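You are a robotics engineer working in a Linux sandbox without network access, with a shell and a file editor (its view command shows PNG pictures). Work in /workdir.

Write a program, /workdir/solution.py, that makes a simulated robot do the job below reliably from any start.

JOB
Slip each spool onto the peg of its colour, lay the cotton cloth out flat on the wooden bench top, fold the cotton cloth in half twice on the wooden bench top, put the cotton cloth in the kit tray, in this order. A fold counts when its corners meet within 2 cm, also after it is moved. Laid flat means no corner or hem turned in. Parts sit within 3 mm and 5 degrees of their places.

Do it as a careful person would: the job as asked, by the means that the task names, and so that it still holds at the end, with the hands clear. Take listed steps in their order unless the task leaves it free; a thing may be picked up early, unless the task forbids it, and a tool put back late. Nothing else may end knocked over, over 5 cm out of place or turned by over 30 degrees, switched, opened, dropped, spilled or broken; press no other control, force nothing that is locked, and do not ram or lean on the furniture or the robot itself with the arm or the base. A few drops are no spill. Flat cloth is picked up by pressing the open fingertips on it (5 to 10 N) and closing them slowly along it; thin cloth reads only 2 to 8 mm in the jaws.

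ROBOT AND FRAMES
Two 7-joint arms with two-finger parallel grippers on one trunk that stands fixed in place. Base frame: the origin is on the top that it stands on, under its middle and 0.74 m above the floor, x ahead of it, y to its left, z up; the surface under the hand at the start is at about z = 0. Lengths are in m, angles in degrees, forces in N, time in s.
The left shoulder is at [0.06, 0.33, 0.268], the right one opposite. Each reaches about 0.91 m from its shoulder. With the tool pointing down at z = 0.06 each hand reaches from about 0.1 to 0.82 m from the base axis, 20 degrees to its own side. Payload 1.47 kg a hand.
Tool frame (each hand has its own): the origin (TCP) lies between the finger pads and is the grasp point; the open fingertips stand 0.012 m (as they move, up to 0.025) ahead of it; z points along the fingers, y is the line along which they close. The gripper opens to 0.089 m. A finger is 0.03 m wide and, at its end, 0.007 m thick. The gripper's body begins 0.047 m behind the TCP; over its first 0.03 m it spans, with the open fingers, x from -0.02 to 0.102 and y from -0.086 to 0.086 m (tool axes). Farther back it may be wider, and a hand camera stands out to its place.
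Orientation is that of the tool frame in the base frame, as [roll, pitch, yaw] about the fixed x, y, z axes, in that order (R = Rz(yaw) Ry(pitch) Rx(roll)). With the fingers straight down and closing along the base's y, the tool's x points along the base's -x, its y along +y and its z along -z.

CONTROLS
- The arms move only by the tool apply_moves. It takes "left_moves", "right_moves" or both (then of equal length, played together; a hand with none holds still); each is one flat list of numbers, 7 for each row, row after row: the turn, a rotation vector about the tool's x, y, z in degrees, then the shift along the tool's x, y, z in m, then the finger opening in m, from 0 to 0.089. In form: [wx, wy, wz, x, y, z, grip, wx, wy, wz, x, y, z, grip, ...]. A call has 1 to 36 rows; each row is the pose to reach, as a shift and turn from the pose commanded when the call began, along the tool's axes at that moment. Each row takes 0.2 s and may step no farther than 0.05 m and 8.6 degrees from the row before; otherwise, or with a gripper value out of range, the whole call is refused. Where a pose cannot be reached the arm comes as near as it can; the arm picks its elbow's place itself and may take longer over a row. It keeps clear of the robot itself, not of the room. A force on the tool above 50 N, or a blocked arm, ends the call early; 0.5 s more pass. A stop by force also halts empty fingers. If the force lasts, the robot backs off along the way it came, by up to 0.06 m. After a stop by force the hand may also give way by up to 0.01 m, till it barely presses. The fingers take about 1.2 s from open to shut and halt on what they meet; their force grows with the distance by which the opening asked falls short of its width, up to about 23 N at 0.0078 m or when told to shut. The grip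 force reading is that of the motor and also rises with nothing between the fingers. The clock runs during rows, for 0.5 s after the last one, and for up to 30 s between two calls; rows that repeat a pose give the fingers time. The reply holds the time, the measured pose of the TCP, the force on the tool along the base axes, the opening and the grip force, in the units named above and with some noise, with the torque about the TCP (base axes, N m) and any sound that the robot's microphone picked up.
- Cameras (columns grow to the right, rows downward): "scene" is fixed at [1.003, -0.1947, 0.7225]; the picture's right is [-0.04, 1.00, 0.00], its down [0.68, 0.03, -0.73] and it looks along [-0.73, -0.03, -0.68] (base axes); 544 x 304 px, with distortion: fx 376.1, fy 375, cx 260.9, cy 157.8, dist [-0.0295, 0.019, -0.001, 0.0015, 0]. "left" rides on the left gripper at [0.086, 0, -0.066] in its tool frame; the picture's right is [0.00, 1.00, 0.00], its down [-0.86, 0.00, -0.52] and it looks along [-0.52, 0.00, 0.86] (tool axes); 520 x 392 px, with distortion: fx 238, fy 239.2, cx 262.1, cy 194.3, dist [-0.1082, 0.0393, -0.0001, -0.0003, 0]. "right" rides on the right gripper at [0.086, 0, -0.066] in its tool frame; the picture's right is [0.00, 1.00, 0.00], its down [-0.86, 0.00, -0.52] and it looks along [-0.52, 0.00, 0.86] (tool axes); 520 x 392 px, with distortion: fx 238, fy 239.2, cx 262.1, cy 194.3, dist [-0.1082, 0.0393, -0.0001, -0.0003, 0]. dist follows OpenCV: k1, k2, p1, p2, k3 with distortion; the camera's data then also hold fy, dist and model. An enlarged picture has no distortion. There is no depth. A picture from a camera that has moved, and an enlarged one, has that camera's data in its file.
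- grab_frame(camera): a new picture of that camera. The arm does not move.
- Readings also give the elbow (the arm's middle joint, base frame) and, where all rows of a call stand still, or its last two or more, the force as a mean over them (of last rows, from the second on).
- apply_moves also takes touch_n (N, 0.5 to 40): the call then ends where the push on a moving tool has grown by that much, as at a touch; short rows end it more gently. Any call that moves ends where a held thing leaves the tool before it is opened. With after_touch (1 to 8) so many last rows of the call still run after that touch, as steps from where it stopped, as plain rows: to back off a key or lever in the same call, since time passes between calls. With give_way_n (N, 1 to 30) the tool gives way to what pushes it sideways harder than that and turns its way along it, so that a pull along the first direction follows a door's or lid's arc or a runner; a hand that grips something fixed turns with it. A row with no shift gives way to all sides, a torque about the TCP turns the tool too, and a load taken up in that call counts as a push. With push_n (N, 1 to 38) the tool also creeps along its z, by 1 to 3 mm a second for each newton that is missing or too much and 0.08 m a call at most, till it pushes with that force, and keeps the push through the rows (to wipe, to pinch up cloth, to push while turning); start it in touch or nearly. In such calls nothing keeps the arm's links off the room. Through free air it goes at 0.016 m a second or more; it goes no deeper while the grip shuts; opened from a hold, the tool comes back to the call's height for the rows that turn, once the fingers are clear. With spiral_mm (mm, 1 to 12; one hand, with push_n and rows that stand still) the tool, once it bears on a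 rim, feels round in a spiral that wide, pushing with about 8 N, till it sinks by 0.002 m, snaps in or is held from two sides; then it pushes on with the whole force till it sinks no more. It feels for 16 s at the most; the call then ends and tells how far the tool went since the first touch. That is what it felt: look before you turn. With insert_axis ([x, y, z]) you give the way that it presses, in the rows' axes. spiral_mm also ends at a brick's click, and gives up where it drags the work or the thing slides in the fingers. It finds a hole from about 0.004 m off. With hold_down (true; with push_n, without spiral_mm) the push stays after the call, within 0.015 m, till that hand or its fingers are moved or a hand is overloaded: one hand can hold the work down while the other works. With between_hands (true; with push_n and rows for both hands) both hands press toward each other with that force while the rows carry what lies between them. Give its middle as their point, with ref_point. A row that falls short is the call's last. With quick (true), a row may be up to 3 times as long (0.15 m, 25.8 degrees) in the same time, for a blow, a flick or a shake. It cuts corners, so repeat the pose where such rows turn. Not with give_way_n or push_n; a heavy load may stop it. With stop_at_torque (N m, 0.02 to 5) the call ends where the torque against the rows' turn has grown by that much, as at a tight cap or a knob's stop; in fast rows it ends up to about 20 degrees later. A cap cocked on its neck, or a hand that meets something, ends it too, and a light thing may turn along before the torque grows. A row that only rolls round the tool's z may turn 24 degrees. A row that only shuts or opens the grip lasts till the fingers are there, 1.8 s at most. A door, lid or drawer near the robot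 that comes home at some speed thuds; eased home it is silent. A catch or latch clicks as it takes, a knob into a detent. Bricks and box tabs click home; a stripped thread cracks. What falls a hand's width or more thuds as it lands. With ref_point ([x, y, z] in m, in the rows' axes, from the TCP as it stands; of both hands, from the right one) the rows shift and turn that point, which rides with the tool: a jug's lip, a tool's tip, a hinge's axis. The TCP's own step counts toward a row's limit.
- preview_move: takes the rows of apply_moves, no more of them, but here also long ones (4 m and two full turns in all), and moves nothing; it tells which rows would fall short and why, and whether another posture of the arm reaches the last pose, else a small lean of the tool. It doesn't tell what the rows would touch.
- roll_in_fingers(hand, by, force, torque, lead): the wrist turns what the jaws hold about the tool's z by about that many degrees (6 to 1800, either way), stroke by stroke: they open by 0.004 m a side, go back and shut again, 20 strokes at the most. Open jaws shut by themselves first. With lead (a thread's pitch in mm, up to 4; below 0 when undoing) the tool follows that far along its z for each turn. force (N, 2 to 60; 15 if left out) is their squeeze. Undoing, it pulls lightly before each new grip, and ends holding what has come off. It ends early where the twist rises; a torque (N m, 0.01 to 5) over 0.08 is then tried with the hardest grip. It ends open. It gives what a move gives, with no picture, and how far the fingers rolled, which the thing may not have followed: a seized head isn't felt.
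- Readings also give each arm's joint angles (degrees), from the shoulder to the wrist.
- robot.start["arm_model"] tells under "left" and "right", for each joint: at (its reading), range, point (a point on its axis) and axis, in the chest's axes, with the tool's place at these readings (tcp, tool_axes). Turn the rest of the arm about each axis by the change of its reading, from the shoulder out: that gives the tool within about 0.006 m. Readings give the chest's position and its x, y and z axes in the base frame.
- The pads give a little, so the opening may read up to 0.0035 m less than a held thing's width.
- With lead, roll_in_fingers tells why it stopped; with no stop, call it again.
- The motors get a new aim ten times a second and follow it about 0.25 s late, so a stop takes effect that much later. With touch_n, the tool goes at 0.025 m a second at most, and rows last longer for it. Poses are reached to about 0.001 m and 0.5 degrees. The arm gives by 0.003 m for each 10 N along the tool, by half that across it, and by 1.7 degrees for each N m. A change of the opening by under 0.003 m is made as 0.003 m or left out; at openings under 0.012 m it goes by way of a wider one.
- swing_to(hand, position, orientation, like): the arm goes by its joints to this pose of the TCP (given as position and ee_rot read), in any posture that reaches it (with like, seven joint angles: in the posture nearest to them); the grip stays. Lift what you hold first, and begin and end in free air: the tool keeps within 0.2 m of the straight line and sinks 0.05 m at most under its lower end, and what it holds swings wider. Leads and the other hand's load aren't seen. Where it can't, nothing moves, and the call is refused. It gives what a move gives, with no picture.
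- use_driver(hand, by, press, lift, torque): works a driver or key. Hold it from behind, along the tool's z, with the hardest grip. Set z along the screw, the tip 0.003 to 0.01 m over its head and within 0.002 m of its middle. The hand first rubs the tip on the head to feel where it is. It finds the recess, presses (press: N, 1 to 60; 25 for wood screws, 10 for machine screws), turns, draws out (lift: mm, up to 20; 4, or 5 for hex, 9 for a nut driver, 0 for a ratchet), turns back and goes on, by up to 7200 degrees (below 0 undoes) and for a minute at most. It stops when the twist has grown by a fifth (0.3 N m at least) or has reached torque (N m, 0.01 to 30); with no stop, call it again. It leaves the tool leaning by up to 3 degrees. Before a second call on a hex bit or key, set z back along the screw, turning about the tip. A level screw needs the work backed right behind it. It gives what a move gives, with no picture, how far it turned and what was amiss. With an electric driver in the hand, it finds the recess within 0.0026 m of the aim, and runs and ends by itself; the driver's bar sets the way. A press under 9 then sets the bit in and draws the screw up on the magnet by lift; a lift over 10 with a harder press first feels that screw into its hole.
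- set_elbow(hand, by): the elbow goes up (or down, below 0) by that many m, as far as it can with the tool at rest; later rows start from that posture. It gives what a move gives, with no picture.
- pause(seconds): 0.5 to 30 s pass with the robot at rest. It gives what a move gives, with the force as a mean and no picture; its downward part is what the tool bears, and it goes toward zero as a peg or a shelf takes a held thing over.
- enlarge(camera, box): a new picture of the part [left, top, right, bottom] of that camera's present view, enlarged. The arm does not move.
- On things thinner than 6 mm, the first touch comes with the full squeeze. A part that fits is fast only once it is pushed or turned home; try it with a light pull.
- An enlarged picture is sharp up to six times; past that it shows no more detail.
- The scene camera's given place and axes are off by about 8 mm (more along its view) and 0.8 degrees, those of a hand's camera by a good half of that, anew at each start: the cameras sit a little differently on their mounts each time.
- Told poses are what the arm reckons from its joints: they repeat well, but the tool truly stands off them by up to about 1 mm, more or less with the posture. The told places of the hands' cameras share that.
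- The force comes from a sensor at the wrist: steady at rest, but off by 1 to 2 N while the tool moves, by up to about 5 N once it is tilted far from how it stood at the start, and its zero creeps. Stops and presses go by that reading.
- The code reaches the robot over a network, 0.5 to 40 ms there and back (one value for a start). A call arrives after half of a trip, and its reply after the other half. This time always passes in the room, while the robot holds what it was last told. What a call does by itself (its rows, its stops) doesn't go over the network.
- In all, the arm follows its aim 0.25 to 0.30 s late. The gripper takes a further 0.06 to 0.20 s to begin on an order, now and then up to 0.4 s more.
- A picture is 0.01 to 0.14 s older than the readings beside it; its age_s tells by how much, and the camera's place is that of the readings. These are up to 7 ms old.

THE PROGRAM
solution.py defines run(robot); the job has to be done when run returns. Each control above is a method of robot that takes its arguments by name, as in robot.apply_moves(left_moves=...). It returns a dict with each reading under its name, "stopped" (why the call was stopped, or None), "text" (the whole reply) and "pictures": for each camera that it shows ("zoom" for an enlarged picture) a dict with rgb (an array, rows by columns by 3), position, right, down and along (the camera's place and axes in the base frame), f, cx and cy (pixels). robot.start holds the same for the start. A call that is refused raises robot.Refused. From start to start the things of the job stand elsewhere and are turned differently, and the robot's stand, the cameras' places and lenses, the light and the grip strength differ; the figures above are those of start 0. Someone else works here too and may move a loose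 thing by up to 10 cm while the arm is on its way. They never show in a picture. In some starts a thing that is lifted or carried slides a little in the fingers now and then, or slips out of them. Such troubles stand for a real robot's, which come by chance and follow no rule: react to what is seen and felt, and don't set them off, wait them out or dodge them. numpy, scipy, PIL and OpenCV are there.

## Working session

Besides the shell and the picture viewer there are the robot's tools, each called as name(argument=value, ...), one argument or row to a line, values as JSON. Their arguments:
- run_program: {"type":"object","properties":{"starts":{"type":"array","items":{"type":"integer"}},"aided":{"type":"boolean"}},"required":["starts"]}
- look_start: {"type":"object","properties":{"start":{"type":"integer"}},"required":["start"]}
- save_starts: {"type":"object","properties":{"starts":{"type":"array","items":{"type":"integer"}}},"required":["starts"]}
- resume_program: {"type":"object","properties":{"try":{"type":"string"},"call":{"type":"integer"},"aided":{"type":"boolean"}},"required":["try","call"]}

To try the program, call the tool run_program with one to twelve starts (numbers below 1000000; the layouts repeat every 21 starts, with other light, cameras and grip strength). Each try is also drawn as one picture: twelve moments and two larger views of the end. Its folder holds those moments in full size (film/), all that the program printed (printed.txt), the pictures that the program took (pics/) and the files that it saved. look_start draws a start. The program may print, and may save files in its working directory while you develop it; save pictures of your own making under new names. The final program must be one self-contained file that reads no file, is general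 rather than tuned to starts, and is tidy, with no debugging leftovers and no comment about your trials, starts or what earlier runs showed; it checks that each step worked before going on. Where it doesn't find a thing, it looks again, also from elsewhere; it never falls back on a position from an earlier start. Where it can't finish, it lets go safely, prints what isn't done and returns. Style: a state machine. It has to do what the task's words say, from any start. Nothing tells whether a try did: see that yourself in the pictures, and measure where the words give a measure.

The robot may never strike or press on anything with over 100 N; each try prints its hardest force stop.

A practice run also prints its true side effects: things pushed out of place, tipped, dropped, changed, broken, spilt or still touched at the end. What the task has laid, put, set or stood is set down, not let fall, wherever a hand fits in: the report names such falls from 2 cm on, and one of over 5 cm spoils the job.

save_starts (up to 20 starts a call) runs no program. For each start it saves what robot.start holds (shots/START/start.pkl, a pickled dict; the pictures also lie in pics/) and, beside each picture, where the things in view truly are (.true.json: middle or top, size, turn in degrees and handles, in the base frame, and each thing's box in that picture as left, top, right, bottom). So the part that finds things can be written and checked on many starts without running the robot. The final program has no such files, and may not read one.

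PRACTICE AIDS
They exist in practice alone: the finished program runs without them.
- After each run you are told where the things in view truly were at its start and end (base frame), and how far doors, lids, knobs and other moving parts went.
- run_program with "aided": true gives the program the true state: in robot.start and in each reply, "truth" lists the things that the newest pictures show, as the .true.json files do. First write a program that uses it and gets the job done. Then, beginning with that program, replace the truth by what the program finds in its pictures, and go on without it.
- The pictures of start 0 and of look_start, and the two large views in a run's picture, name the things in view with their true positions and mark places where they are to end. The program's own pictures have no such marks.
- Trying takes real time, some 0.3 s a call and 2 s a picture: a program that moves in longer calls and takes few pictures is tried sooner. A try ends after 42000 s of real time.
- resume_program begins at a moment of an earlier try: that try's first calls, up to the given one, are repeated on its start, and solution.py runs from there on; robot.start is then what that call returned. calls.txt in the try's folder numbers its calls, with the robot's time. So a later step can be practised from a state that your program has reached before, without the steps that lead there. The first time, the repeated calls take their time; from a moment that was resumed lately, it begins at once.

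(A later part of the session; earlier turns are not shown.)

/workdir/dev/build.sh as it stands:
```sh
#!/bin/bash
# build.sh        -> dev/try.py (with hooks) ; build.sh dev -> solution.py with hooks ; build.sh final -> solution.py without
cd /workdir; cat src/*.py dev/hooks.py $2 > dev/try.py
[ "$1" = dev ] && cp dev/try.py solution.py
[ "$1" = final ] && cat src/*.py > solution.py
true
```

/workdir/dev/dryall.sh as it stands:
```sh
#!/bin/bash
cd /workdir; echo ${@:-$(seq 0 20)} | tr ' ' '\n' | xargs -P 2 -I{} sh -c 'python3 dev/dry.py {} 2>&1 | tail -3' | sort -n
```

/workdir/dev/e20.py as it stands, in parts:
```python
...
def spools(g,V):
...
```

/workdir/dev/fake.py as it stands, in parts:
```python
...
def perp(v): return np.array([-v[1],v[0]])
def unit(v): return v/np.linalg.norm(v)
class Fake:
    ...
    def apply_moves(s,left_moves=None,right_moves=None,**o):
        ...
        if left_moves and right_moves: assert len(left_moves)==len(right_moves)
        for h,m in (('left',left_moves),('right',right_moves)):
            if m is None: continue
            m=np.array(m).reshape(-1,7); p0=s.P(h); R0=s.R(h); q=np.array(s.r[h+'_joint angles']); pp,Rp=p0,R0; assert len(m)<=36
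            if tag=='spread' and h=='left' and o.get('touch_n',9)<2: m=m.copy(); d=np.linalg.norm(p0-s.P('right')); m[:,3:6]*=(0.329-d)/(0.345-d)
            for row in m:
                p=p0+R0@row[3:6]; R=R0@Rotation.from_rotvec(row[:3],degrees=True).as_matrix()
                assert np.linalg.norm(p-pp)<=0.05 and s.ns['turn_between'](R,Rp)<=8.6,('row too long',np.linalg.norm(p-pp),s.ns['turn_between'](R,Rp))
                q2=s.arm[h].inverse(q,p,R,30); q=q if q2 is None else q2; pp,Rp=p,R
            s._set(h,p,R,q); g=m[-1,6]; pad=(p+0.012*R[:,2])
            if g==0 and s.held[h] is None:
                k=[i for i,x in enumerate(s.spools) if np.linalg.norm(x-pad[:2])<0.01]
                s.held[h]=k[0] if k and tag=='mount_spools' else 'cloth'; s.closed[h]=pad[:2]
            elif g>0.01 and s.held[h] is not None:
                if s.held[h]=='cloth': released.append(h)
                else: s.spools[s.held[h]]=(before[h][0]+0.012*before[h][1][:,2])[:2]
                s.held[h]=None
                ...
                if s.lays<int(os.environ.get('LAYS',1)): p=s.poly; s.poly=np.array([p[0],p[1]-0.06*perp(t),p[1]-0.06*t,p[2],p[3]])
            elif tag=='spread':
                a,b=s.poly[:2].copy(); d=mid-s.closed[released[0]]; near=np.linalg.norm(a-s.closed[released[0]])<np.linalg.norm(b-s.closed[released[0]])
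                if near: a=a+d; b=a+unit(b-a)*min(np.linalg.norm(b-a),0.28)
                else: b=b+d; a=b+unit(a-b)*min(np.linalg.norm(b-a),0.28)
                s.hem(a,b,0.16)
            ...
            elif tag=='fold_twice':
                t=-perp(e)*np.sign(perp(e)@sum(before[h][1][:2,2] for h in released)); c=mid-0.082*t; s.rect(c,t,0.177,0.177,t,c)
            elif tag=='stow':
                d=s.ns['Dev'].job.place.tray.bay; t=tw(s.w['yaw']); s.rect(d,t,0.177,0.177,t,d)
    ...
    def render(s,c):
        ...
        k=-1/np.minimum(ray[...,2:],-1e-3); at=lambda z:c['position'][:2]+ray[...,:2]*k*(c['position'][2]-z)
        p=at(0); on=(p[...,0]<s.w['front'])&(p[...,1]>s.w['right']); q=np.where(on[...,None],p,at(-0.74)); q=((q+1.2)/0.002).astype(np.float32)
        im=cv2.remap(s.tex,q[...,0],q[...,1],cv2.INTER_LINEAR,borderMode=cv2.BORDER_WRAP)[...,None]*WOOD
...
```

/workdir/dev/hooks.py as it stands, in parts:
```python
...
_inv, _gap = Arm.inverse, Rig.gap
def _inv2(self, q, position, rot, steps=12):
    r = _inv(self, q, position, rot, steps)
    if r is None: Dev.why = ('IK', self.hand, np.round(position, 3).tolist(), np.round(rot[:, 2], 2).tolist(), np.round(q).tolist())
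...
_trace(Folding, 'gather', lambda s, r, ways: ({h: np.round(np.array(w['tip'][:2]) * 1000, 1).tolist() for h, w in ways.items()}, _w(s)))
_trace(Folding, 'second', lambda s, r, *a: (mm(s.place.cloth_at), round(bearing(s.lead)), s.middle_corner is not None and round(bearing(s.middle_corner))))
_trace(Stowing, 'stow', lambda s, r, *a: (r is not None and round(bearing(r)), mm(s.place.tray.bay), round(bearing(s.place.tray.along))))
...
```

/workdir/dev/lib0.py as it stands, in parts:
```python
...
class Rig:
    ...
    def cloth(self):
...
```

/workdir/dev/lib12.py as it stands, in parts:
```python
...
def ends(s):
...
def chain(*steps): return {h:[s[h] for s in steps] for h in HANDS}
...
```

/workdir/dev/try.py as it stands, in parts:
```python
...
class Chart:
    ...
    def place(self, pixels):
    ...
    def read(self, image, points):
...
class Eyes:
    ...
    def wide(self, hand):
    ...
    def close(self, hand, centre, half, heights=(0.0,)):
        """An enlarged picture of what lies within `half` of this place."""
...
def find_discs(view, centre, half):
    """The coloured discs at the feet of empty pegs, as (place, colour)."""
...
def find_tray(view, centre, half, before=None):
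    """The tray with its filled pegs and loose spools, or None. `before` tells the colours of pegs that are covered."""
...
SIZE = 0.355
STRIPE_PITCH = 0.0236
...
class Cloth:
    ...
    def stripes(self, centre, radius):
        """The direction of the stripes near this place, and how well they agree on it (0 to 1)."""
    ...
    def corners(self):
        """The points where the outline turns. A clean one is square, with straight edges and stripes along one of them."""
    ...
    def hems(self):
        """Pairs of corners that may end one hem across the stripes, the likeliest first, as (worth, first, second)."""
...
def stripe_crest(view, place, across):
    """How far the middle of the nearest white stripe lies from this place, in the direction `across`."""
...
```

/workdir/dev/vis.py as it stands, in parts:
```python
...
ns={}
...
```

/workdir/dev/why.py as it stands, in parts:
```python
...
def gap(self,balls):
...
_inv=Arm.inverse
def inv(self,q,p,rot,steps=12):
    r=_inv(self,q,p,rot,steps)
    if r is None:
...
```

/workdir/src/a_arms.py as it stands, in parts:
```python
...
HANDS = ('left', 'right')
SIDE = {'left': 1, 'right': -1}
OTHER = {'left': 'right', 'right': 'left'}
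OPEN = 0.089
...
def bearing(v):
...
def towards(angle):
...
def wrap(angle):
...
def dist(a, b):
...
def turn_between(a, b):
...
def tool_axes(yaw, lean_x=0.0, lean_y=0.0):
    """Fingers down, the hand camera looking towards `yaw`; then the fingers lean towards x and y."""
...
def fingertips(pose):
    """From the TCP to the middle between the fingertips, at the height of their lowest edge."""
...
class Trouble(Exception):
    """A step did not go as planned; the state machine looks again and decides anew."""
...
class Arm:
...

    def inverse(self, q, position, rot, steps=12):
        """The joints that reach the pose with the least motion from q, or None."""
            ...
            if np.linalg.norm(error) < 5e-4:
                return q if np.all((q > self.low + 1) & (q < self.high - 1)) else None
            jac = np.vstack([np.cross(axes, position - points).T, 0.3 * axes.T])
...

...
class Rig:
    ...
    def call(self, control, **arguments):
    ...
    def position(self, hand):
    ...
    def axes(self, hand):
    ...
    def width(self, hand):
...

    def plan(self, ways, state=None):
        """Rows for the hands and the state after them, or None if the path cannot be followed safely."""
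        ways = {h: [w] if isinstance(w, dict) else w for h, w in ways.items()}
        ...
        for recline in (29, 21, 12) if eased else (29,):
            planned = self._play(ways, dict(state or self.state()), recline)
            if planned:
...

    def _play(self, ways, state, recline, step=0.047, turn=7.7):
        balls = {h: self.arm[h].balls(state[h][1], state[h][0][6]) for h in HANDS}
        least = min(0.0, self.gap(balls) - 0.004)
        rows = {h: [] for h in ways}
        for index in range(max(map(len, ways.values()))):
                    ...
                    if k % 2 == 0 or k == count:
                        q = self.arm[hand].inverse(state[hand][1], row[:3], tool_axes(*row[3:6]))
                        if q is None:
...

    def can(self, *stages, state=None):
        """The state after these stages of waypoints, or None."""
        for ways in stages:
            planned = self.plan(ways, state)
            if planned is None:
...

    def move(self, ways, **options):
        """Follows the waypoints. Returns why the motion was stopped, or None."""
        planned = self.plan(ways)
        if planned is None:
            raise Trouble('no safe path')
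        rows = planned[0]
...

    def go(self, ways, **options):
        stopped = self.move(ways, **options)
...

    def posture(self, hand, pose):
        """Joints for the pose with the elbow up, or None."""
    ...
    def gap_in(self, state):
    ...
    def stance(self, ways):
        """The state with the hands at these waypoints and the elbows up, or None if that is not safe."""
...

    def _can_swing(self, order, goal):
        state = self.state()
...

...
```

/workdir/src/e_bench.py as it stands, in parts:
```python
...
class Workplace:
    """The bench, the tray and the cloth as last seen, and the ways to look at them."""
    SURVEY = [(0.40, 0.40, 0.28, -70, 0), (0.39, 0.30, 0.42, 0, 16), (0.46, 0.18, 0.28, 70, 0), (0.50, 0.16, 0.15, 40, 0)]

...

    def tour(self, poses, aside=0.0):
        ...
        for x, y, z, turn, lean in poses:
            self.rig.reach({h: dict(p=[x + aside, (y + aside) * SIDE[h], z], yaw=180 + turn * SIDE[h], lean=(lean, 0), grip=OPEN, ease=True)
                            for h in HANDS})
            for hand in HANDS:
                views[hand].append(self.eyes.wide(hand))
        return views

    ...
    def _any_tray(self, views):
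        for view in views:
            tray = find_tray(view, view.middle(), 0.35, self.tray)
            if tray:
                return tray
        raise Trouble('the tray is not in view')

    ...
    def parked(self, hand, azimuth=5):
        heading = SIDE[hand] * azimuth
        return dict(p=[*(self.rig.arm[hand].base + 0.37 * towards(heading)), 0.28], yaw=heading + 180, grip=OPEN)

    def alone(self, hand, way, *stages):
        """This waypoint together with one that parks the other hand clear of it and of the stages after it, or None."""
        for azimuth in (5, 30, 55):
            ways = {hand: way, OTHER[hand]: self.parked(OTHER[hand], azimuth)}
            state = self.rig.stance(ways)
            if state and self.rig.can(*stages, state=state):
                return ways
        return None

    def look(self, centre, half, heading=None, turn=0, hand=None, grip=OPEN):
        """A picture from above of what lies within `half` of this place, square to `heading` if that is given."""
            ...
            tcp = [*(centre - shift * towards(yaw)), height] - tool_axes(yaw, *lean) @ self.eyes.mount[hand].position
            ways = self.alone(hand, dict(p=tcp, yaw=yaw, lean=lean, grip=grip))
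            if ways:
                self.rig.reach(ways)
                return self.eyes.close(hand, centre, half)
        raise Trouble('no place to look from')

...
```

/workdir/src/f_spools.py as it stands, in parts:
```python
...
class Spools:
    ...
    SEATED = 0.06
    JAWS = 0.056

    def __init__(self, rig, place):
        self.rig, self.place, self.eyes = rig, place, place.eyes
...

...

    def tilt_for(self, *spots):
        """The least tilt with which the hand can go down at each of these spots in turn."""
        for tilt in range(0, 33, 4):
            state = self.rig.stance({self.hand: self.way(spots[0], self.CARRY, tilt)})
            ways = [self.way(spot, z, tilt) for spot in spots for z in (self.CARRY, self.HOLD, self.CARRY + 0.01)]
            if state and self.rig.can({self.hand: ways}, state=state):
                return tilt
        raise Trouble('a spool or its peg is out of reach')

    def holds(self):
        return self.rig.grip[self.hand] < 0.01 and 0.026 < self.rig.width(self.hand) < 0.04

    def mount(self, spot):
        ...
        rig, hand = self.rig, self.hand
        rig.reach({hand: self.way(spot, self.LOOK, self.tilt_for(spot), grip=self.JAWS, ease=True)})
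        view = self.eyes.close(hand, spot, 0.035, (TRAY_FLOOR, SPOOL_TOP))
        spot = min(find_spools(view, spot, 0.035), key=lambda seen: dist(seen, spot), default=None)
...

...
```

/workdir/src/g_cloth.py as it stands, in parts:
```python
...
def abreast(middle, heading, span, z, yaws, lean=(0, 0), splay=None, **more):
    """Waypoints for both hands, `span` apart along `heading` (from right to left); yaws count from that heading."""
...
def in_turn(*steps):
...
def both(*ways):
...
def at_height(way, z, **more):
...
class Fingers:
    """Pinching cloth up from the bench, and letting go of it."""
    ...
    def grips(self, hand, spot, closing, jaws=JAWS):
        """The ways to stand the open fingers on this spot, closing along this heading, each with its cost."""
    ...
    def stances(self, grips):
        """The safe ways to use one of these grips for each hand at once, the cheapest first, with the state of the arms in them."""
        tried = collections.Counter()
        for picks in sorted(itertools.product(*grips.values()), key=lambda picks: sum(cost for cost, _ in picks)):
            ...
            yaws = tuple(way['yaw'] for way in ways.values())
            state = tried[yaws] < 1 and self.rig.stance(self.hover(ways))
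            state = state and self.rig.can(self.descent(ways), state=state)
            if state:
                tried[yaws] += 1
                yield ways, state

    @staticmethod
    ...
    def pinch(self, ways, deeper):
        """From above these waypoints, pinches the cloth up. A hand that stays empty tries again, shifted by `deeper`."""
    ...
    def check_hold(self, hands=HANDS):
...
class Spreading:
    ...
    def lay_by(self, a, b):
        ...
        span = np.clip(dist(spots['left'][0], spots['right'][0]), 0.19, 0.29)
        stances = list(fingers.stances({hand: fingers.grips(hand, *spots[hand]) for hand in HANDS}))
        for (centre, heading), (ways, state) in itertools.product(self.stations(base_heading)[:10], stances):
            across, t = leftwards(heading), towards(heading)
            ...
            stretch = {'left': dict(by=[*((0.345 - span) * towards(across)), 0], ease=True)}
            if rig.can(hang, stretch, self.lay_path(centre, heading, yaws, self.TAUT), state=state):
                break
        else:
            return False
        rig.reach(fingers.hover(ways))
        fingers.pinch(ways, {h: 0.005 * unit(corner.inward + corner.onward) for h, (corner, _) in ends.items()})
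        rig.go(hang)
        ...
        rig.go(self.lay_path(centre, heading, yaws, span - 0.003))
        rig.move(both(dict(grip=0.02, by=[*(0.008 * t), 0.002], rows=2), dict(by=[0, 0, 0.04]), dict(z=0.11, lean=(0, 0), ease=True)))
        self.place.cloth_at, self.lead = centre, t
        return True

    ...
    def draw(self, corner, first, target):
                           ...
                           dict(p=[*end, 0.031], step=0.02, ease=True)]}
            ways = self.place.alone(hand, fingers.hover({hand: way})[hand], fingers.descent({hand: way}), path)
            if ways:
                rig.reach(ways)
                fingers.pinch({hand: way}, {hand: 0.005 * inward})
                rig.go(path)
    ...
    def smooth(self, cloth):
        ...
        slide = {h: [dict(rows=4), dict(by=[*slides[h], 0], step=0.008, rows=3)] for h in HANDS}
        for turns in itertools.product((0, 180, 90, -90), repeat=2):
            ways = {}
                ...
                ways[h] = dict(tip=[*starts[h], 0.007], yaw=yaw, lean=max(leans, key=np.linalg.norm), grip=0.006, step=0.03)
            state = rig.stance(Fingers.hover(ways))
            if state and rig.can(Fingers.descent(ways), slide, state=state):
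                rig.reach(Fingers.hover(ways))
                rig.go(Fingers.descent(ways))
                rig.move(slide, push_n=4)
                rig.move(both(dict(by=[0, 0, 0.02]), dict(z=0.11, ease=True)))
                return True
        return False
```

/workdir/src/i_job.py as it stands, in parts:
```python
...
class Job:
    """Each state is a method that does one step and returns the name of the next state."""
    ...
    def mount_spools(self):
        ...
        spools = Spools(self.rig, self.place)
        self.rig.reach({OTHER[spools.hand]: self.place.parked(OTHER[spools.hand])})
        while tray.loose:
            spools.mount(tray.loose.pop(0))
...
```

```bash
cd /workdir; python3 - <<'E'
p='/workdir/src/a_arms.py'; s=open(p).read()
i=s.index('    def _can_swing(')
s=s[:i]+'''    def _swung(self, swings, state):
        """The state after these swings, given as (hand, pose, joints), or None if one of them is not safe."""
        state = dict(state)
        least = min(0.0, self.gap_in(state) - 0.004)
        for hand, pose, last in swings:
            first = state[hand][1]
            for share in np.linspace(0.1, 1, 10):
                state[hand] = pose, first + share * (last - first)
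                if self.gap_in(state) < least:
                    return None
        return state

    def swing(self, hand, pose, q):
        orientation = Rotation.from_matrix(tool_axes(*pose[3:6])).as_euler('xyz', degrees=True)
        reply = self.call('swing_to', hand=hand, position=pose[:3].tolist(), orientation=orientation.tolist(), like=q.tolist())
        if reply['stopped']:
            raise Trouble(reply['stopped'])

    def _lifts(self, hands, z):
        """Stages that take those of the hands up that are lower than z, and the state after them."""
        stages, state = [], self.state()
        for hand in hands:
            if state[hand][0][2] < z - 0.01:
                outward = 0.04 * towards(self.arm[hand].azimuth(state[hand][0]))
                for more in ({}, dict(lean=(0, 0)), dict(by=[*-outward, 0]), dict(by=[*outward, 0])):
                    stage = {hand: dict(z=z, ease=True, **more)}
                    after = self.can(stage, state=state)
                    if after:
                        stages, state = stages + [stage], after
                        break
        return stages, state

    def rise(self, hands, z):
        for stage in self._lifts(hands, z)[0]:
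            self.go(stage)

    def reach(self, ways, *stages):
        """Takes empty hands through free air to these waypoints, elbows up, if the stages can follow. Returns whether it did."""
        goal = self.stance(ways)
        if not goal or not self.can(*stages, state=goal):
            return False
        final = {h: dict(p=goal[h][0][:3], yaw=goal[h][0][3], lean=goal[h][0][4:6], grip=goal[h][0][6]) for h in ways}
        after = self.can(final)
        if not (after and all(np.abs(after[h][1] - goal[h][1]).max() < 14 for h in ways) and self.can(*stages, state=after)):
            route = self._route(final, stages)
            if route is None:
                return False
            self.rise(final, self.SWING_HEIGHT)
            for swing in route:
                self.swing(*swing)
        final = {h: way for h, way in final.items() if dist(self.position(h), way['p']) > 0.003 or abs(self.grip[h] - way['grip']) > 0.002
                 or turn_between(self.axes(h), tool_axes(way['yaw'], *way['lean'])) > 2}
        if final:
            self.go(final)
        return True

    def _route(self, final, stages):
        """Swings that end near these waypoints, if need be by way of a roomy pose in front of the arm, or None."""
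        state = self._lifts(final, self.SWING_HEIGHT)[1]
        roomy = {h: self.stance({h: dict(p=[0.52, 0.33 * SIDE[h], 0.28], yaw=180)}, alone=True)[h] for h in final}
        for back in (0.0, 0.06, -0.06):
            near = self.stance({h: dict(way, by=[*(-back * towards(self.arm[h].azimuth(way['p']))), 0], z=max(way['p'][2], self.SWING_HEIGHT),
                                        ease=way['p'][2] < self.SWING_HEIGHT) for h, way in final.items()})
            if not near or not self.can(final, *stages, state=near):
                continue
            moving = [h for h in final if np.abs(state[h][1] - near[h][1]).max() > 3]
            for count, order in itertools.product(range(len(moving) + 1), itertools.permutations(moving)):
                for detour in itertools.permutations(moving, count):
                    route = [(h, *roomy[h]) for h in detour] + [(h, *near[h]) for h in order]
                    if self._swung(route, state):
                        return route
        return None
'''
s=s.replace("""        roomy = {h: self.stance({h: dict(p=[0.52, 0.33 * SIDE[h], 0.28], yaw=180)}, alone=True)[h] for h in final}
""","""        roomy = {h: np.array([0.52, 0.33 * SIDE[h], 0.28, 180, 0, 0, self.grip[h]]) for h in final}
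""").replace("route = [(h, *roomy[h]) for h in detour]","route = [(h, roomy[h], self.posture(h, roomy[h])) for h in detour]")
s=s.replace('''    def plan(self, ways, state=None):
        """Rows for the hands and the state after them, or None if the path cannot be followed safely."""''','''    def plan(self, ways, state=None, margin=1.0):
        """Rows for the hands and the state after them, or None if the path cannot be followed safely.

        Paths are chosen with a full margin, so that small errors in the state do not bar them later.
        """''')
s=s.replace("planned = self._play(ways, dict(state or self.state()), recline)","planned = self._play(ways, dict(state or self.state()), recline, margin)")
s=s.replace("def _play(self, ways, state, recline, step","def _play(self, ways, state, recline, margin, step")
s=s.replace("least = min(0.0, self.gap(balls) - 0.004)\n        rows","least = min(0.0, self.gap(balls) - 0.004) - 0.006 * (1 - margin)\n        rows")
s=s.replace("q = self.arm[hand].inverse(state[hand][1], row[:3], tool_axes(*row[3:6]))","q = self.arm[hand].inverse(state[hand][1], row[:3], tool_axes(*row[3:6]), spare=4 * margin)")
s=s.replace("def inverse(self, q, position, rot, steps=12):","def inverse(self, q, position, rot, steps=12, spare=4):")
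s=s.replace("(q > self.low + 1) & (q < self.high - 1)","(q > self.low + spare) & (q < self.high - spare)")
s=s.replace("        planned = self.plan(ways)\n        if planned is None:\n            raise","        planned = self.plan(ways) or self.plan(ways, margin=0.0)\n        if planned is None:\n            raise")
s=s.replace('''        """The state after these stages of waypoints, or None."""
''','''        """The state after these stages of waypoints, or None."""
        state = state or self.state()
''')
s=s.replace("    def go(self, ways, **options):","    def go(self, ways, **options):")
open(p,'w').write(s)

p='/workdir/src/e_bench.py'; s=open(p).read()
s=s.replace("(0.39, 0.30, 0.42, 0, 16)","(0.45, 0.28, 0.4, 0, 12)").replace("(0.40, 0.40, 0.28, -70, 0)","(0.45, 0.4, 0.28, -70, 0)").replace("(0.46, 0.18, 0.28, 70, 0), (0.50, 0.16, 0.15, 40, 0)","(0.48, 0.18, 0.28, 70, 0), (0.5, 0.16, 0.17, 40, 0)")
s=s.replace('''            self.rig.reach({h: dict(p=[x + aside, (y + aside) * SIDE[h], z], yaw=180 + turn * SIDE[h], lean=(lean, 0), grip=OPEN, ease=True)
                            for h in HANDS})
            for hand in HANDS:
                views[hand].append(self.eyes.wide(hand))
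''','''            if self.rig.reach({h: dict(p=[x + aside, (y + aside) * SIDE[h], z], yaw=180 + turn * SIDE[h], lean=(lean, 0), grip=OPEN, ease=True)
                               for h in HANDS}):
                for hand in HANDS:
                    views[hand].append(self.eyes.wide(hand))
''')
s=s.replace('''        for view in views:
            tray = find_tray(view, view.middle(), 0.35, self.tray)
            if tray:
                return tray
        raise''','''        """The tray from these views, or else from a better look at where they show its coloured discs."""
        def better():
            discs = [point for view in views for point, _ in find_discs(view, view.middle(), 0.35)]
            for turn in (0, 35, -35) if discs else ():
                yield self.look(np.median(discs, axis=0), 0.3, turn=turn)

        for view in itertools.chain(sorted(views, key=lambda view: -view.position[2])[:4], better()):
            tray = find_tray(view, view.middle(), 0.35, self.tray)
            if tray:
                return tray
        raise''')
s=s.replace("0.37 * towards(heading)), 0.28]","0.42 * towards(heading)), 0.27]")
s=s.replace('''        """This waypoint together with one that parks the other hand clear of it and of the stages after it, or None."""
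        for azimuth in (5, 30, 55):
            ways = {hand: way, OTHER[hand]: self.parked(OTHER[hand], azimuth)}
            state = self.rig.stance(ways)
            if state and self.rig.can(*stages, state=state):
                return ways
        return None
''','''        """Takes one hand to this waypoint and parks the other clear of it and of the stages after it. Returns whether it did."""
        return any(self.rig.reach({hand: way, OTHER[hand]: self.parked(OTHER[hand], azimuth)}, *stages) for azimuth in (5, 30, 55))
''')
s=s.replace('''            ways = self.alone(hand, dict(p=tcp, yaw=yaw, lean=lean, grip=grip))
            if ways:
                self.rig.reach(ways)
''','''            if self.alone(hand, dict(p=tcp, yaw=yaw, lean=lean, grip=grip)):
''')
open(p,'w').write(s)

p='/workdir/src/f_spools.py'; s=open(p).read()
a=s.index('    def tilt_for('); b=s.index('    def holds(')
s=s[:a]+'''    def tilt_for(self, *spots):
        """The least tilt with which the hand can go down at each of these spots in turn."""
        for tilt in self.TILTS:
            if self.rig.can({self.hand: [self.way(spot, z, tilt) for spot in spots for z in (self.CARRY, self.HOLD, self.CARRY + 0.01)]}):
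                return tilt
        raise Trouble('a spool or its peg is out of reach')

'''+s[b:]
s=s.replace("    JAWS = 0.056\n","    JAWS = 0.056\n    TILTS = range(0, 33, 4)\n")
s=s.replace('''        rig.reach({hand: self.way(spot, self.LOOK, self.tilt_for(spot), grip=self.JAWS, ease=True)})
''','''        if not any(self.place.alone(hand, self.way(spot, self.LOOK, tilt, grip=self.JAWS)) for tilt in self.TILTS):
            raise Trouble('a spool is out of reach')
''')
open(p,'w').write(s)

p='/workdir/src/g_cloth.py'; s=open(p).read()
s=s.replace('''            if rig.can(hang, stretch, self.lay_path(centre, heading, yaws, self.TAUT), state=state):
                break
        else:
            return False
        rig.reach(fingers.hover(ways))
''','''            if rig.reach(fingers.hover(ways), fingers.descent(ways), hang, stretch, self.lay_path(centre, heading, yaws, self.TAUT)):
                break
        else:
            return False
''')
s=s.replace("for (centre, heading), (ways, state) in itertools","for (centre, heading), ways in itertools")
s=s.replace('''the cheapest first, with the state of the arms in them."""
        tried = collections.Counter()''','''the cheapest for each set of yaws."""
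        found = {}''')
s=s.replace('''            state = tried[yaws] < 1 and self.rig.stance(self.hover(ways))
            state = state and self.rig.can(self.descent(ways), state=state)
            if state:
                tried[yaws] += 1
                yield ways, state
''','''            state = yaws not in found and self.rig.stance(self.hover(ways))
            if state and self.rig.can(self.descent(ways), state=state):
                found[yaws] = ways
        return list(found.values())
''')
s=s.replace("stances = list(fingers.stances({hand: fingers.grips(hand, *spots[hand]) for hand in HANDS}))","stances = fingers.stances({hand: fingers.grips(hand, *spots[hand]) for hand in HANDS})")
s=s.replace('''            ways = self.place.alone(hand, fingers.hover({hand: way})[hand], fingers.descent({hand: way}), path)
            if ways:
                rig.reach(ways)
''','''            if self.place.alone(hand, fingers.hover({hand: way})[hand], fingers.descent({hand: way}), path):
''')
s=s.replace('''            state = rig.stance(Fingers.hover(ways))
            if state and rig.can(Fingers.descent(ways), slide, state=state):
                rig.reach(Fingers.hover(ways))
''','''            if rig.reach(Fingers.hover(ways), Fingers.descent(ways), slide, off):
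''')
s=s.replace("                rig.move(both(dict(by=[0, 0, 0.02]), dict(z=0.11, ease=True)))\n","                rig.move(off)\n")
s=s.replace("        for turns in itertools.product((0, 180, 90, -90)","        off = both(dict(by=[0, 0, 0.02]), dict(z=0.11, ease=True))\n        for turns in itertools.product((0, 180, 90, -90)")
s=s.replace('''            if rig.reach(fingers.hover(ways), fingers.descent(ways), hang, stretch, self.lay_path(centre, heading, yaws, self.TAUT)):''','''            off = both(dict(grip=0.02, by=[*(0.008 * t), 0.002], rows=2), dict(by=[0, 0, 0.04]), dict(z=0.11, lean=(0, 0), ease=True))
            if rig.reach(fingers.hover(ways), fingers.descent(ways), hang, stretch, self.lay_path(centre, heading, yaws, self.TAUT), off):''')
s=s.replace("        rig.move(both(dict(grip=0.02, by=[*(0.008 * t), 0.002], rows=2), dict(by=[0, 0, 0.04]), dict(z=0.11, lean=(0, 0), ease=True)))\n","        rig.move(off)\n")
open(p,'w').write(s)

p='/workdir/src/i_job.py'; s=open(p).read()
s=s.replace("        self.rig.reach({OTHER[spools.hand]: self.place.parked(OTHER[spools.hand])})\n","")
open(p,'w').write(s)
p='/workdir/dev/hooks.py'; s=open(p).read()
s=s.replace("def _inv2(self, q, position, rot, steps=12):\n    r = _inv(self, q, position, rot, steps)","def _inv2(self, q, position, rot, **k):\n    r = _inv(self, q, position, rot, **k)")
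open(p,'w').write(s)
p='/workdir/dev/fake.py'; s=open(p).read()
s=s.replace("inverse(q,p,R,30)","inverse(q,p,R,steps=30,spare=0)").replace("(p[...,0]<s.w['front'])&(p[...,1]>s.w['right'])","(p[...,0]<s.w['front']+0.011)&(p[...,1]>s.w['right']-0.015)")
open(p,'w').write(s)
p='/workdir/dev/why.py'; s=open(p).read()
s=s.replace("def inv(self,q,p,rot,steps=12):\n    r=_inv(self,q,p,rot,steps)","def inv(self,q,p,rot,steps=12,spare=4):\n    r=_inv(self,q,p,rot,steps,spare)")
open(p,'w').write(s)
E
cat > src/h_folds.py <<'E'


def square_to(lead, heading):
    """Of the two headings square to `lead`, the one nearer to `heading`."""
    return heading + wrap(2 * (lead + 90 - heading)) / 2


class Folding:
    """Folds the cloth by pinching it up along its middle line and drawing the hanging halves onto the bench, crease first.

    For the second fold the hands stand back to back: the left one near the first crease, the right one near the open hems.
    A profile lists the distance still to go, the height and the share of the final lean.
    """
    FIRST = [(0.235, 0.195, 0), (0.145, 0.168, 0), (0.085, 0.125, 0.3), (0.015, 0.048, 1), (0, 0.028, 1)]
    SECOND = [(0.285, 0.195, 0), (0.15, 0.156, 0), (0.1, 0.132, 0.15), (0.045, 0.085, 0.6), (0.015, 0.051, 1), (0, 0.031, 1)]
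    FROM_HEMS = dict(left=0.137, right=0.024)
    SPLAY = dict(left=11, right=3)
    BACK_TO_BACK = dict(left=180, right=0)
    ALL_LAYERS = (0.0028, 0.009)

    def __init__(self, rig, place, fingers):
        self.rig, self.place, self.fingers = rig, place, fingers
        self.lead = self.across = self.crest = self.closed_corner = None

    @staticmethod
    def lay_path(middle, heading, span, yaws, end, lead, profile, lean, splay=None):
        """One stage that lifts the cloth and turns it square to `lead`, and one that lays it down."""
        t, turned = towards(lead), square_to(lead, heading)
        start, top = end - profile[0][0] * t, profile[0][1] + 0.015
        carry = [abreast(middle + (start - middle) * share ** 2, heading + (turned - heading) * share, span, top, yaws,
                         splay=splay, grip=0.0, step=0.028, ease=not splay) for share in np.linspace(0, 1, 2 + int(abs(turned - heading) / 15))]
        lay = [abreast(end - s * t, turned, span, z, yaws, -lean * share * t, splay, step=0.022, ease=not splay and not share, rows=1 if k else 5)
               for k, (s, z, share) in enumerate(profile)]
        return in_turn(*carry), in_turn(*lay)

    def first(self, cloth, corners):
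        """Folds the flat cloth across its stripes."""
        rig, fingers = self.rig, self.fingers
        run = cloth.stripes(cloth.centre, 0.12)[0]
        middles = (corners + np.roll(corners, 1, axis=0)) / 2
        right, left = sorted(max((middles[::2], middles[1::2]), key=lambda ends: abs((ends[0] - ends[1]) @ perp(run))), key=lambda end: end[1])
        across, middle, span = unit(left - right), (left + right) / 2, dist(left, right) - 0.032
        heading = bearing(across)
        stances = fingers.stances({h: fingers.grips(h, middle + SIDE[h] * across * span / 2, heading + 90, 0.045) for h in HANDS})
        for centre, lead, lean, ways in ((*station, lean, ways) for station in self.first_stations(heading) for lean in (20, 10) for ways in stances):
            t, yaws = towards(lead), {h: ways[h]['yaw'] - heading for h in HANDS}
            carry, lay = self.lay_path(middle, heading, span - 0.003, yaws, centre + t * SIZE / 4, lead, self.FIRST, lean)
            off = both(dict(grip=0.02), dict(by=[*(0.035 * t), 0.008], rows=3), dict(z=0.12, lean=(0, 0), ease=True))
            if rig.reach(fingers.hover(ways), fingers.descent(ways), carry, lay, off):
                break
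        else:
            raise Trouble('no way to make the first fold')
        self.crest = stripe_crest(cloth.view, middle, across)
        fingers.pinch(ways, {h: -0.004 * SIDE[h] * across for h in HANDS})
        rig.go(carry)
        fingers.check_hold()
        rig.go(lay)
        rig.move(off)
        self.place.cloth_at, self.lead, self.across = centre, t, towards(square_to(lead, heading))

    def first_stations(self, heading):
        """Places and headings for the halved cloth from which the second fold can be made, even if it lies a little off."""
        def cost(centres, lead):
            t, across = towards(lead), towards(square_to(lead, heading))
            strain = sum(self.place.strain(h, centres + s * t + SIDE[h] * 0.16 * across, 0.27) for h in HANDS for s in (-0.147, 0.089))
            return strain + sum(self.place.strain(h, centres, 0.46, 0.6) for h in HANDS) + 0.002 * abs(lead - 68)

        def workable(centre, lead):
            ways = self.astride(centre - towards(lead) * (SIZE / 4 + 0.01), lead - 4)
            state = self.rig.stance(self.hover(ways))
            return state and any(self.rig.can(*stages, state=state) for _, stages in self.second_plans(ways, state))

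        stations = self.place.stations(-0.165, 0.1, 0.185, range(44, 117, 8), cost)
        return (station for station in stations if workable(*station))

    def astride(self, hem, heading):
        """Waypoints for the open fingers on the line that runs from this point of the open hems to the crease."""
        return {h: dict(tip=[*(hem + self.FROM_HEMS[h] * towards(heading)), 0.006], yaw=heading + self.BACK_TO_BACK[h],
                        lean=-SIDE[h] * self.SPLAY[h] * towards(heading), grip=OPEN) for h in HANDS}

    @staticmethod
    def hover(ways):
        return {h: dict(way, tip=[*(way['tip'][:2] - 0.015 * towards(way['yaw'])), 0.075], lean=way['lean'] + 2 * towards(way['yaw']))
                for h, way in ways.items()}

    def second_stages(self, ways, centre, lead, lean):
        """The stages of the second fold: down, lift, lay, off."""
        left, right = (np.array(ways[h]['tip'][:2]) - 0.0245 * np.radians(ways[h]['lean']) for h in HANDS)
        heading = bearing(left - right)
        across = towards(square_to(lead, heading))
        carry, lay = self.lay_path((left + right) / 2, heading, dist(left, right) - 0.001, self.BACK_TO_BACK,
                                   centre + 0.08 * towards(lead) - 0.009 * across, lead, self.SECOND, lean, self.SPLAY)
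        off = {h: [dict(grip=0.028), dict(by=-0.04 * tool_axes(0, *lay[h][-1]['lean'])[:, 2], rows=3),
                   dict(by=[*(0.02 * SIDE[h] * across), 0], z=0.12, lean=-SIDE[h] * self.SPLAY[h] * across)] for h in HANDS}
        return Fingers.descent(ways), carry, lay, off

    def second_plans(self, ways, state):
        """Places, headings and leans with which to lay the packet, each with its stages."""
        def cost(centres, lead):
            start, end = centres - 0.205 * towards(lead), centres + 0.08 * towards(lead)
            strain = sum(self.place.strain(h, start, 0.42, 0.7) + self.place.strain(h, end, 0.36, 0.68) for h in HANDS)
            return strain + 0.002 * min(abs(lead - 177), abs(lead + 10) + 20) + 0.05 * np.linalg.norm(centres - self.place.tray.bay, axis=1)

        if self.rig.can(Fingers.descent(ways), both(dict(z=0.21)), state=state):
            stations = self.place.stations(-0.2, 0.1, 0.1, [*range(161, 202, 8), -20, -10], cost)
            for lean, (centre, lead) in itertools.product((10, 0), stations[:14]):
                yield (centre, lead, lean), self.second_stages(ways, centre, lead, lean)

    def second(self, corners):
        """Folds the halved cloth along its middle stripe."""
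        rig = self.rig
        middles = sorted((corners + np.roll(corners, 1, axis=0)) / 2, key=lambda middle: middle @ self.lead)
        axis = unit(middles[-1] - middles[0])
        across = perp(axis) * np.sign(perp(axis) @ self.across)
        ways = self.astride(middles[0], bearing(axis))
        state = rig.stance(self.hover(ways))
        plan = state and next((plan for plan, stages in self.second_plans(ways, state) if rig.reach(self.hover(ways), *stages)), None)
        if not plan:
            raise Trouble('no way to make the second fold')
        for hand, way in ways.items():
            spot = way['tip'][:2] + 0.01 * towards(way['yaw'])
            crest = stripe_crest(self.place.eyes.close(hand, spot, 0.05), spot, across)
            way['tip'] = np.add(way['tip'], [*(across * wrap((crest - self.crest) * 360 / STRIPE_PITCH) * STRIPE_PITCH / 360), 0])
        _, carry, lay, off = self.second_stages(ways, *plan)
        self.gather(ways)
        rig.go(carry)
        self.fingers.check_hold()
        rig.go(lay)
        self.place.cloth_at, self.lead = plan[0], towards(plan[1])
        self.closed_corner = unit(self.lead + unit(rig.position('left') - rig.position('right'))[:2])
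        rig.move(off)

    def gather(self, ways):
        """Pinches both layers up: a wide stroke starts a wrinkle in the lower one, a narrow one raises it."""
        rig = self.rig

        def at(z, grip):
            return {h: at_height(way, z, grip=grip) for h, way in ways.items()}

        rig.go(in_turn(at(0.024, OPEN), at(0.012, OPEN), at(0.006, OPEN)))
        rig.move(both(dict(rows=6), dict(grip=0.067)), push_n=7)
        rig.move(in_turn(at(0.022, 0.085), at(0.026, 0.04), at(0.026, 0.04), at(0.014, 0.04), at(0.006, 0.04)))
        rig.move(both(dict(rows=6), dict(grip=0.018)), push_n=7)
        rig.move({h: [dict(z=0.0045 - fingertips(np.r_[rig.pose(h)[:6], 0.0])[2], rows=2), dict(grip=0.0)] for h in HANDS})
        rig.move(both(dict(by=[0, 0, 0.012], grip=0.0, rows=2)))
        if not all(self.ALL_LAYERS[0] <= rig.width(h) <= self.ALL_LAYERS[1] for h in HANDS):
            rig.move(in_turn(at(0.008, 0.0), at(0.006, 0.02)))
            rig.move(both(dict(rows=3), dict(grip=0.07, rows=8)), push_n=7)
            raise Trouble('the fingers did not get both layers')


class Stowing:
    """Takes the folded cloth by its standing crease, near the closed corner, and draws it into the tray."""
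    TRAIL, REACH = 0.16, 0.095

    def __init__(self, rig, place, fingers):
        self.rig, self.place, self.fingers = rig, place, fingers

    def trail(self, points, heading):
        """The hand's places along this path with the heading of the cloth that trails it, and the sharpest angle of pull."""
        track, sharpest = [], 0.0
        for a, b in zip(points, points[1:]):
            count = 1 + int(dist(a, b) / 0.03)
            sharpest = max(sharpest, abs(wrap(bearing(b - a) - heading)))
            for k in range(1, count + 1):
                heading += np.degrees(np.sin(np.radians(bearing(b - a) - heading)) * dist(a, b) / count / self.TRAIL)
                track.append([*(a + (b - a) * k / count), heading])
        return np.array(track), sharpest

    def tracks(self, start, heading):
        """Tracks that leave the cloth in the middle of the large compartment, the best first, each with the height to draw it at."""
        tray, found = self.place.tray, []
        for approach, leg in itertools.product(range(-180, 180, 15), (0.12, 0.2)):
            final = approach
            for _ in range(4):
                goal = tray.bay + self.REACH * towards(final)
                track, sharpest = self.trail([start, goal - leg * towards(approach), goal], heading)
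                final = track[-1, 2]
            middles = track[:, :2] - self.REACH * towards(track[:, 2]).T
            pegs = np.linalg.norm(middles[:, None] - list(tray.pegs.values()), axis=2).min()
            askew = abs((final - bearing(tray.along)) % 90 - 45)
            overhang = max(middles[:, 0].max() + 0.1 - self.place.front, 0)
            strain = self.place.strain('left', track[:, :2], 0.22, np.inf).max()
            if sharpest < 100:
                cost = (askew / 20) ** 2 + (sharpest / 60) ** 2 + 0.05 * len(track) + 15 * max(0.13 - pegs, 0) + 20 * (overhang + strain)
                found.append((cost, track, 0.1 if pegs < 0.1 else 0.072))
        return [option[1:] for option in sorted(found, key=lambda option: option[0])]

    def stow(self, cloth, corners, closed_corner):
        """Returns the direction in which the closed corner then points."""
        rig = self.rig
        k = int(np.argmax(corners @ closed_corner))
        run = cloth.stripes(cloth.centre, 0.06)[0]
        crease, other = sorted((unit(corners[(k + step) % 4] - corners[k]) for step in (1, -1)), key=lambda edge: -abs(edge @ run))
        out = -perp(crease) * np.sign(perp(crease) @ other)
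        heading, start = bearing(out - crease), corners[k] + 0.04 * crease - 0.008 * out
        slant = 0.45 * wrap(bearing(out) - heading)
        for (track, z), hand, flip in itertools.product(self.tracks(start, heading)[:14], HANDS, (0, 180)):
            grip = dict(p=[*start, 0.031], yaw=bearing(crease) + flip, lean=-10 * out + 3 * crease, grip=0.04)
            back = -tool_axes(grip['yaw'], *grip['lean'])[:, 2]
            descent = {hand: [dict(grip, by=0.03 * back), dict(grip, step=0.015)]}
            path = [dict(z=0.072, grip=0.0, step=0.02)]
            path += [dict(p=[x, y, z], yaw=grip['yaw'] + now - heading, lean=-22 * towards(now + slant), ease=True) for x, y, now in track]
            path[-2]['p'][2] = 0.065
            path[-1] = dict(path[-1], tip=[*(track[-1, :2] - 0.01 * towards(track[-1, 2])), 0.012], step=0.015)
            del path[-1]['p']
            off = {hand: [dict(grip=0.03, rows=2), dict(by=[0, 0, 0.03], rows=2), dict(z=0.14, lean=(0, 0), ease=True)]}
            if self.place.alone(hand, dict(grip, by=0.08 * back), descent, {hand: path}, off):
                break
        else:
            raise Trouble('no way to draw the cloth into the tray')
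        rig.go(descent)
        rig.move({hand: [dict(rows=1), dict(grip=0.0, z=0.029, rows=4), dict(rows=2)]})
        rig.move({hand: dict(by=[0, 0, 0.015], grip=0.0, rows=2)})
        if rig.width(hand) < 0.003:
            raise Trouble('the fingers did not get hold of the crease')
        rig.go({hand: path})
        rig.move(off)
        self.place.cloth_at = self.place.tray.bay
        return towards(track[-1, 2])
E
sed -i 's/middle_corner/closed_corner/g' src/i_job.py dev/hooks.py; sed -i "s/round(bearing(s.lead)), s.closed_corner/s.lead is not None and round(bearing(s.lead)), s.closed_corner/" dev/hooks.py
python3 - <<'E'
p='/workdir/dev/fake.py'; s=open(p).read()
s=s.replace("t=-perp(e)*np.sign(perp(e)@sum(before[h][1][:2,2] for h in released)); c=mid-0.082*t","t=s.ns['Dev'].job.folding.lead; c=mid-0.082*t+0.009*e")
open(p,'w').write(s)
E
cat > /tmp/one.py <<'E'

Job.LIMITS=dict(Job.LIMITS,fold_twice=1,fold_once=1,stow=1,spread=4,mount_spools=2,survey=1)
E
dev/build.sh x /tmp/one.py; time dev/dryall.sh
```

```text
0 VMM.Sd.S.s.1.2.T.F sim 258.9 cpu 22 The job is done.
1 VMM.S.s.1.2.T.F sim 222.2 cpu 16 The job is done.
2 VMM.S.s.1.2.T.F sim 227.8 cpu 18 The job is done.
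3 VMM.S.s.1.2.T.F sim 229.0 cpu 15 The job is done.
4 VMM.S.s.1.2.T.F sim 222.6 cpu 15 The job is done.
5 VMM.Sd.S.s.1.2.T.F sim 256.8 cpu 19 The job is done.
6 VMM.Sd.S.s.1.2.T.F sim 265.4 cpu 18 The job is done.
7 VMM.S.s.1.2.T.F sim 243.3 cpu 17 The job is done.
8 VMM.S.s.1.2.T.F sim 228.0 cpu 19 The job is done.
9 VMM.S.s.1.2.T.F sim 228.4 cpu 19 The job is done.
10 VMM.Sd.S.s.1.2.T.F sim 247.4 cpu 19 The job is done.
11 VMM.S.s.1.2.T.F sim 234.2 cpu 19 The job is done.
12 VMM.S.s.1.2.T.F sim 227.8 cpu 17 The job is done.
13 VMM.S.s.1.2.T.F sim 233.0 cpu 16 The job is done.
14 VMM.S.s.1.2.T.F sim 234.0 cpu 15 The job is done.
15 VMM.S.s.1.2.T.!.!.!.!.!.!.!.!.!.!.!.!.!.!.!.!.!.!.!.!.!.!.!.!.!.!.!.!.!.!.!.!.!.!.! sim 236.6 cpu 82 Not done: cloth in the tray TROUBLE no place to look from ['inspect:1607', 'see_cloth:990', 'look:975'] ('gap', (-0.024), 'arms', (-0.024), [25, 21], 'wall', [(0.125), (0.165)], [[0.47, 0.41, 0.26], [0.42, 0.3, 0.18]])
16 VMM.S.s.1.2.T.F sim 240.3 cpu 16 The job is done.
17 VMM.S.s.1.2.T.F sim 245.9 cpu 15 The job is done.
18 VMM.S.s.1.2.T.F sim 233.0 cpu 18 The job is done.
19 VMM.S.s.1.2.T.F sim 229.7 cpu 16 The job is done.
20 VMM.S.s.1.2.T.F sim 227.2 cpu 17 The job is done.
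real	3m47.913s
user	7m4.949s
sys	0m11.268s
```

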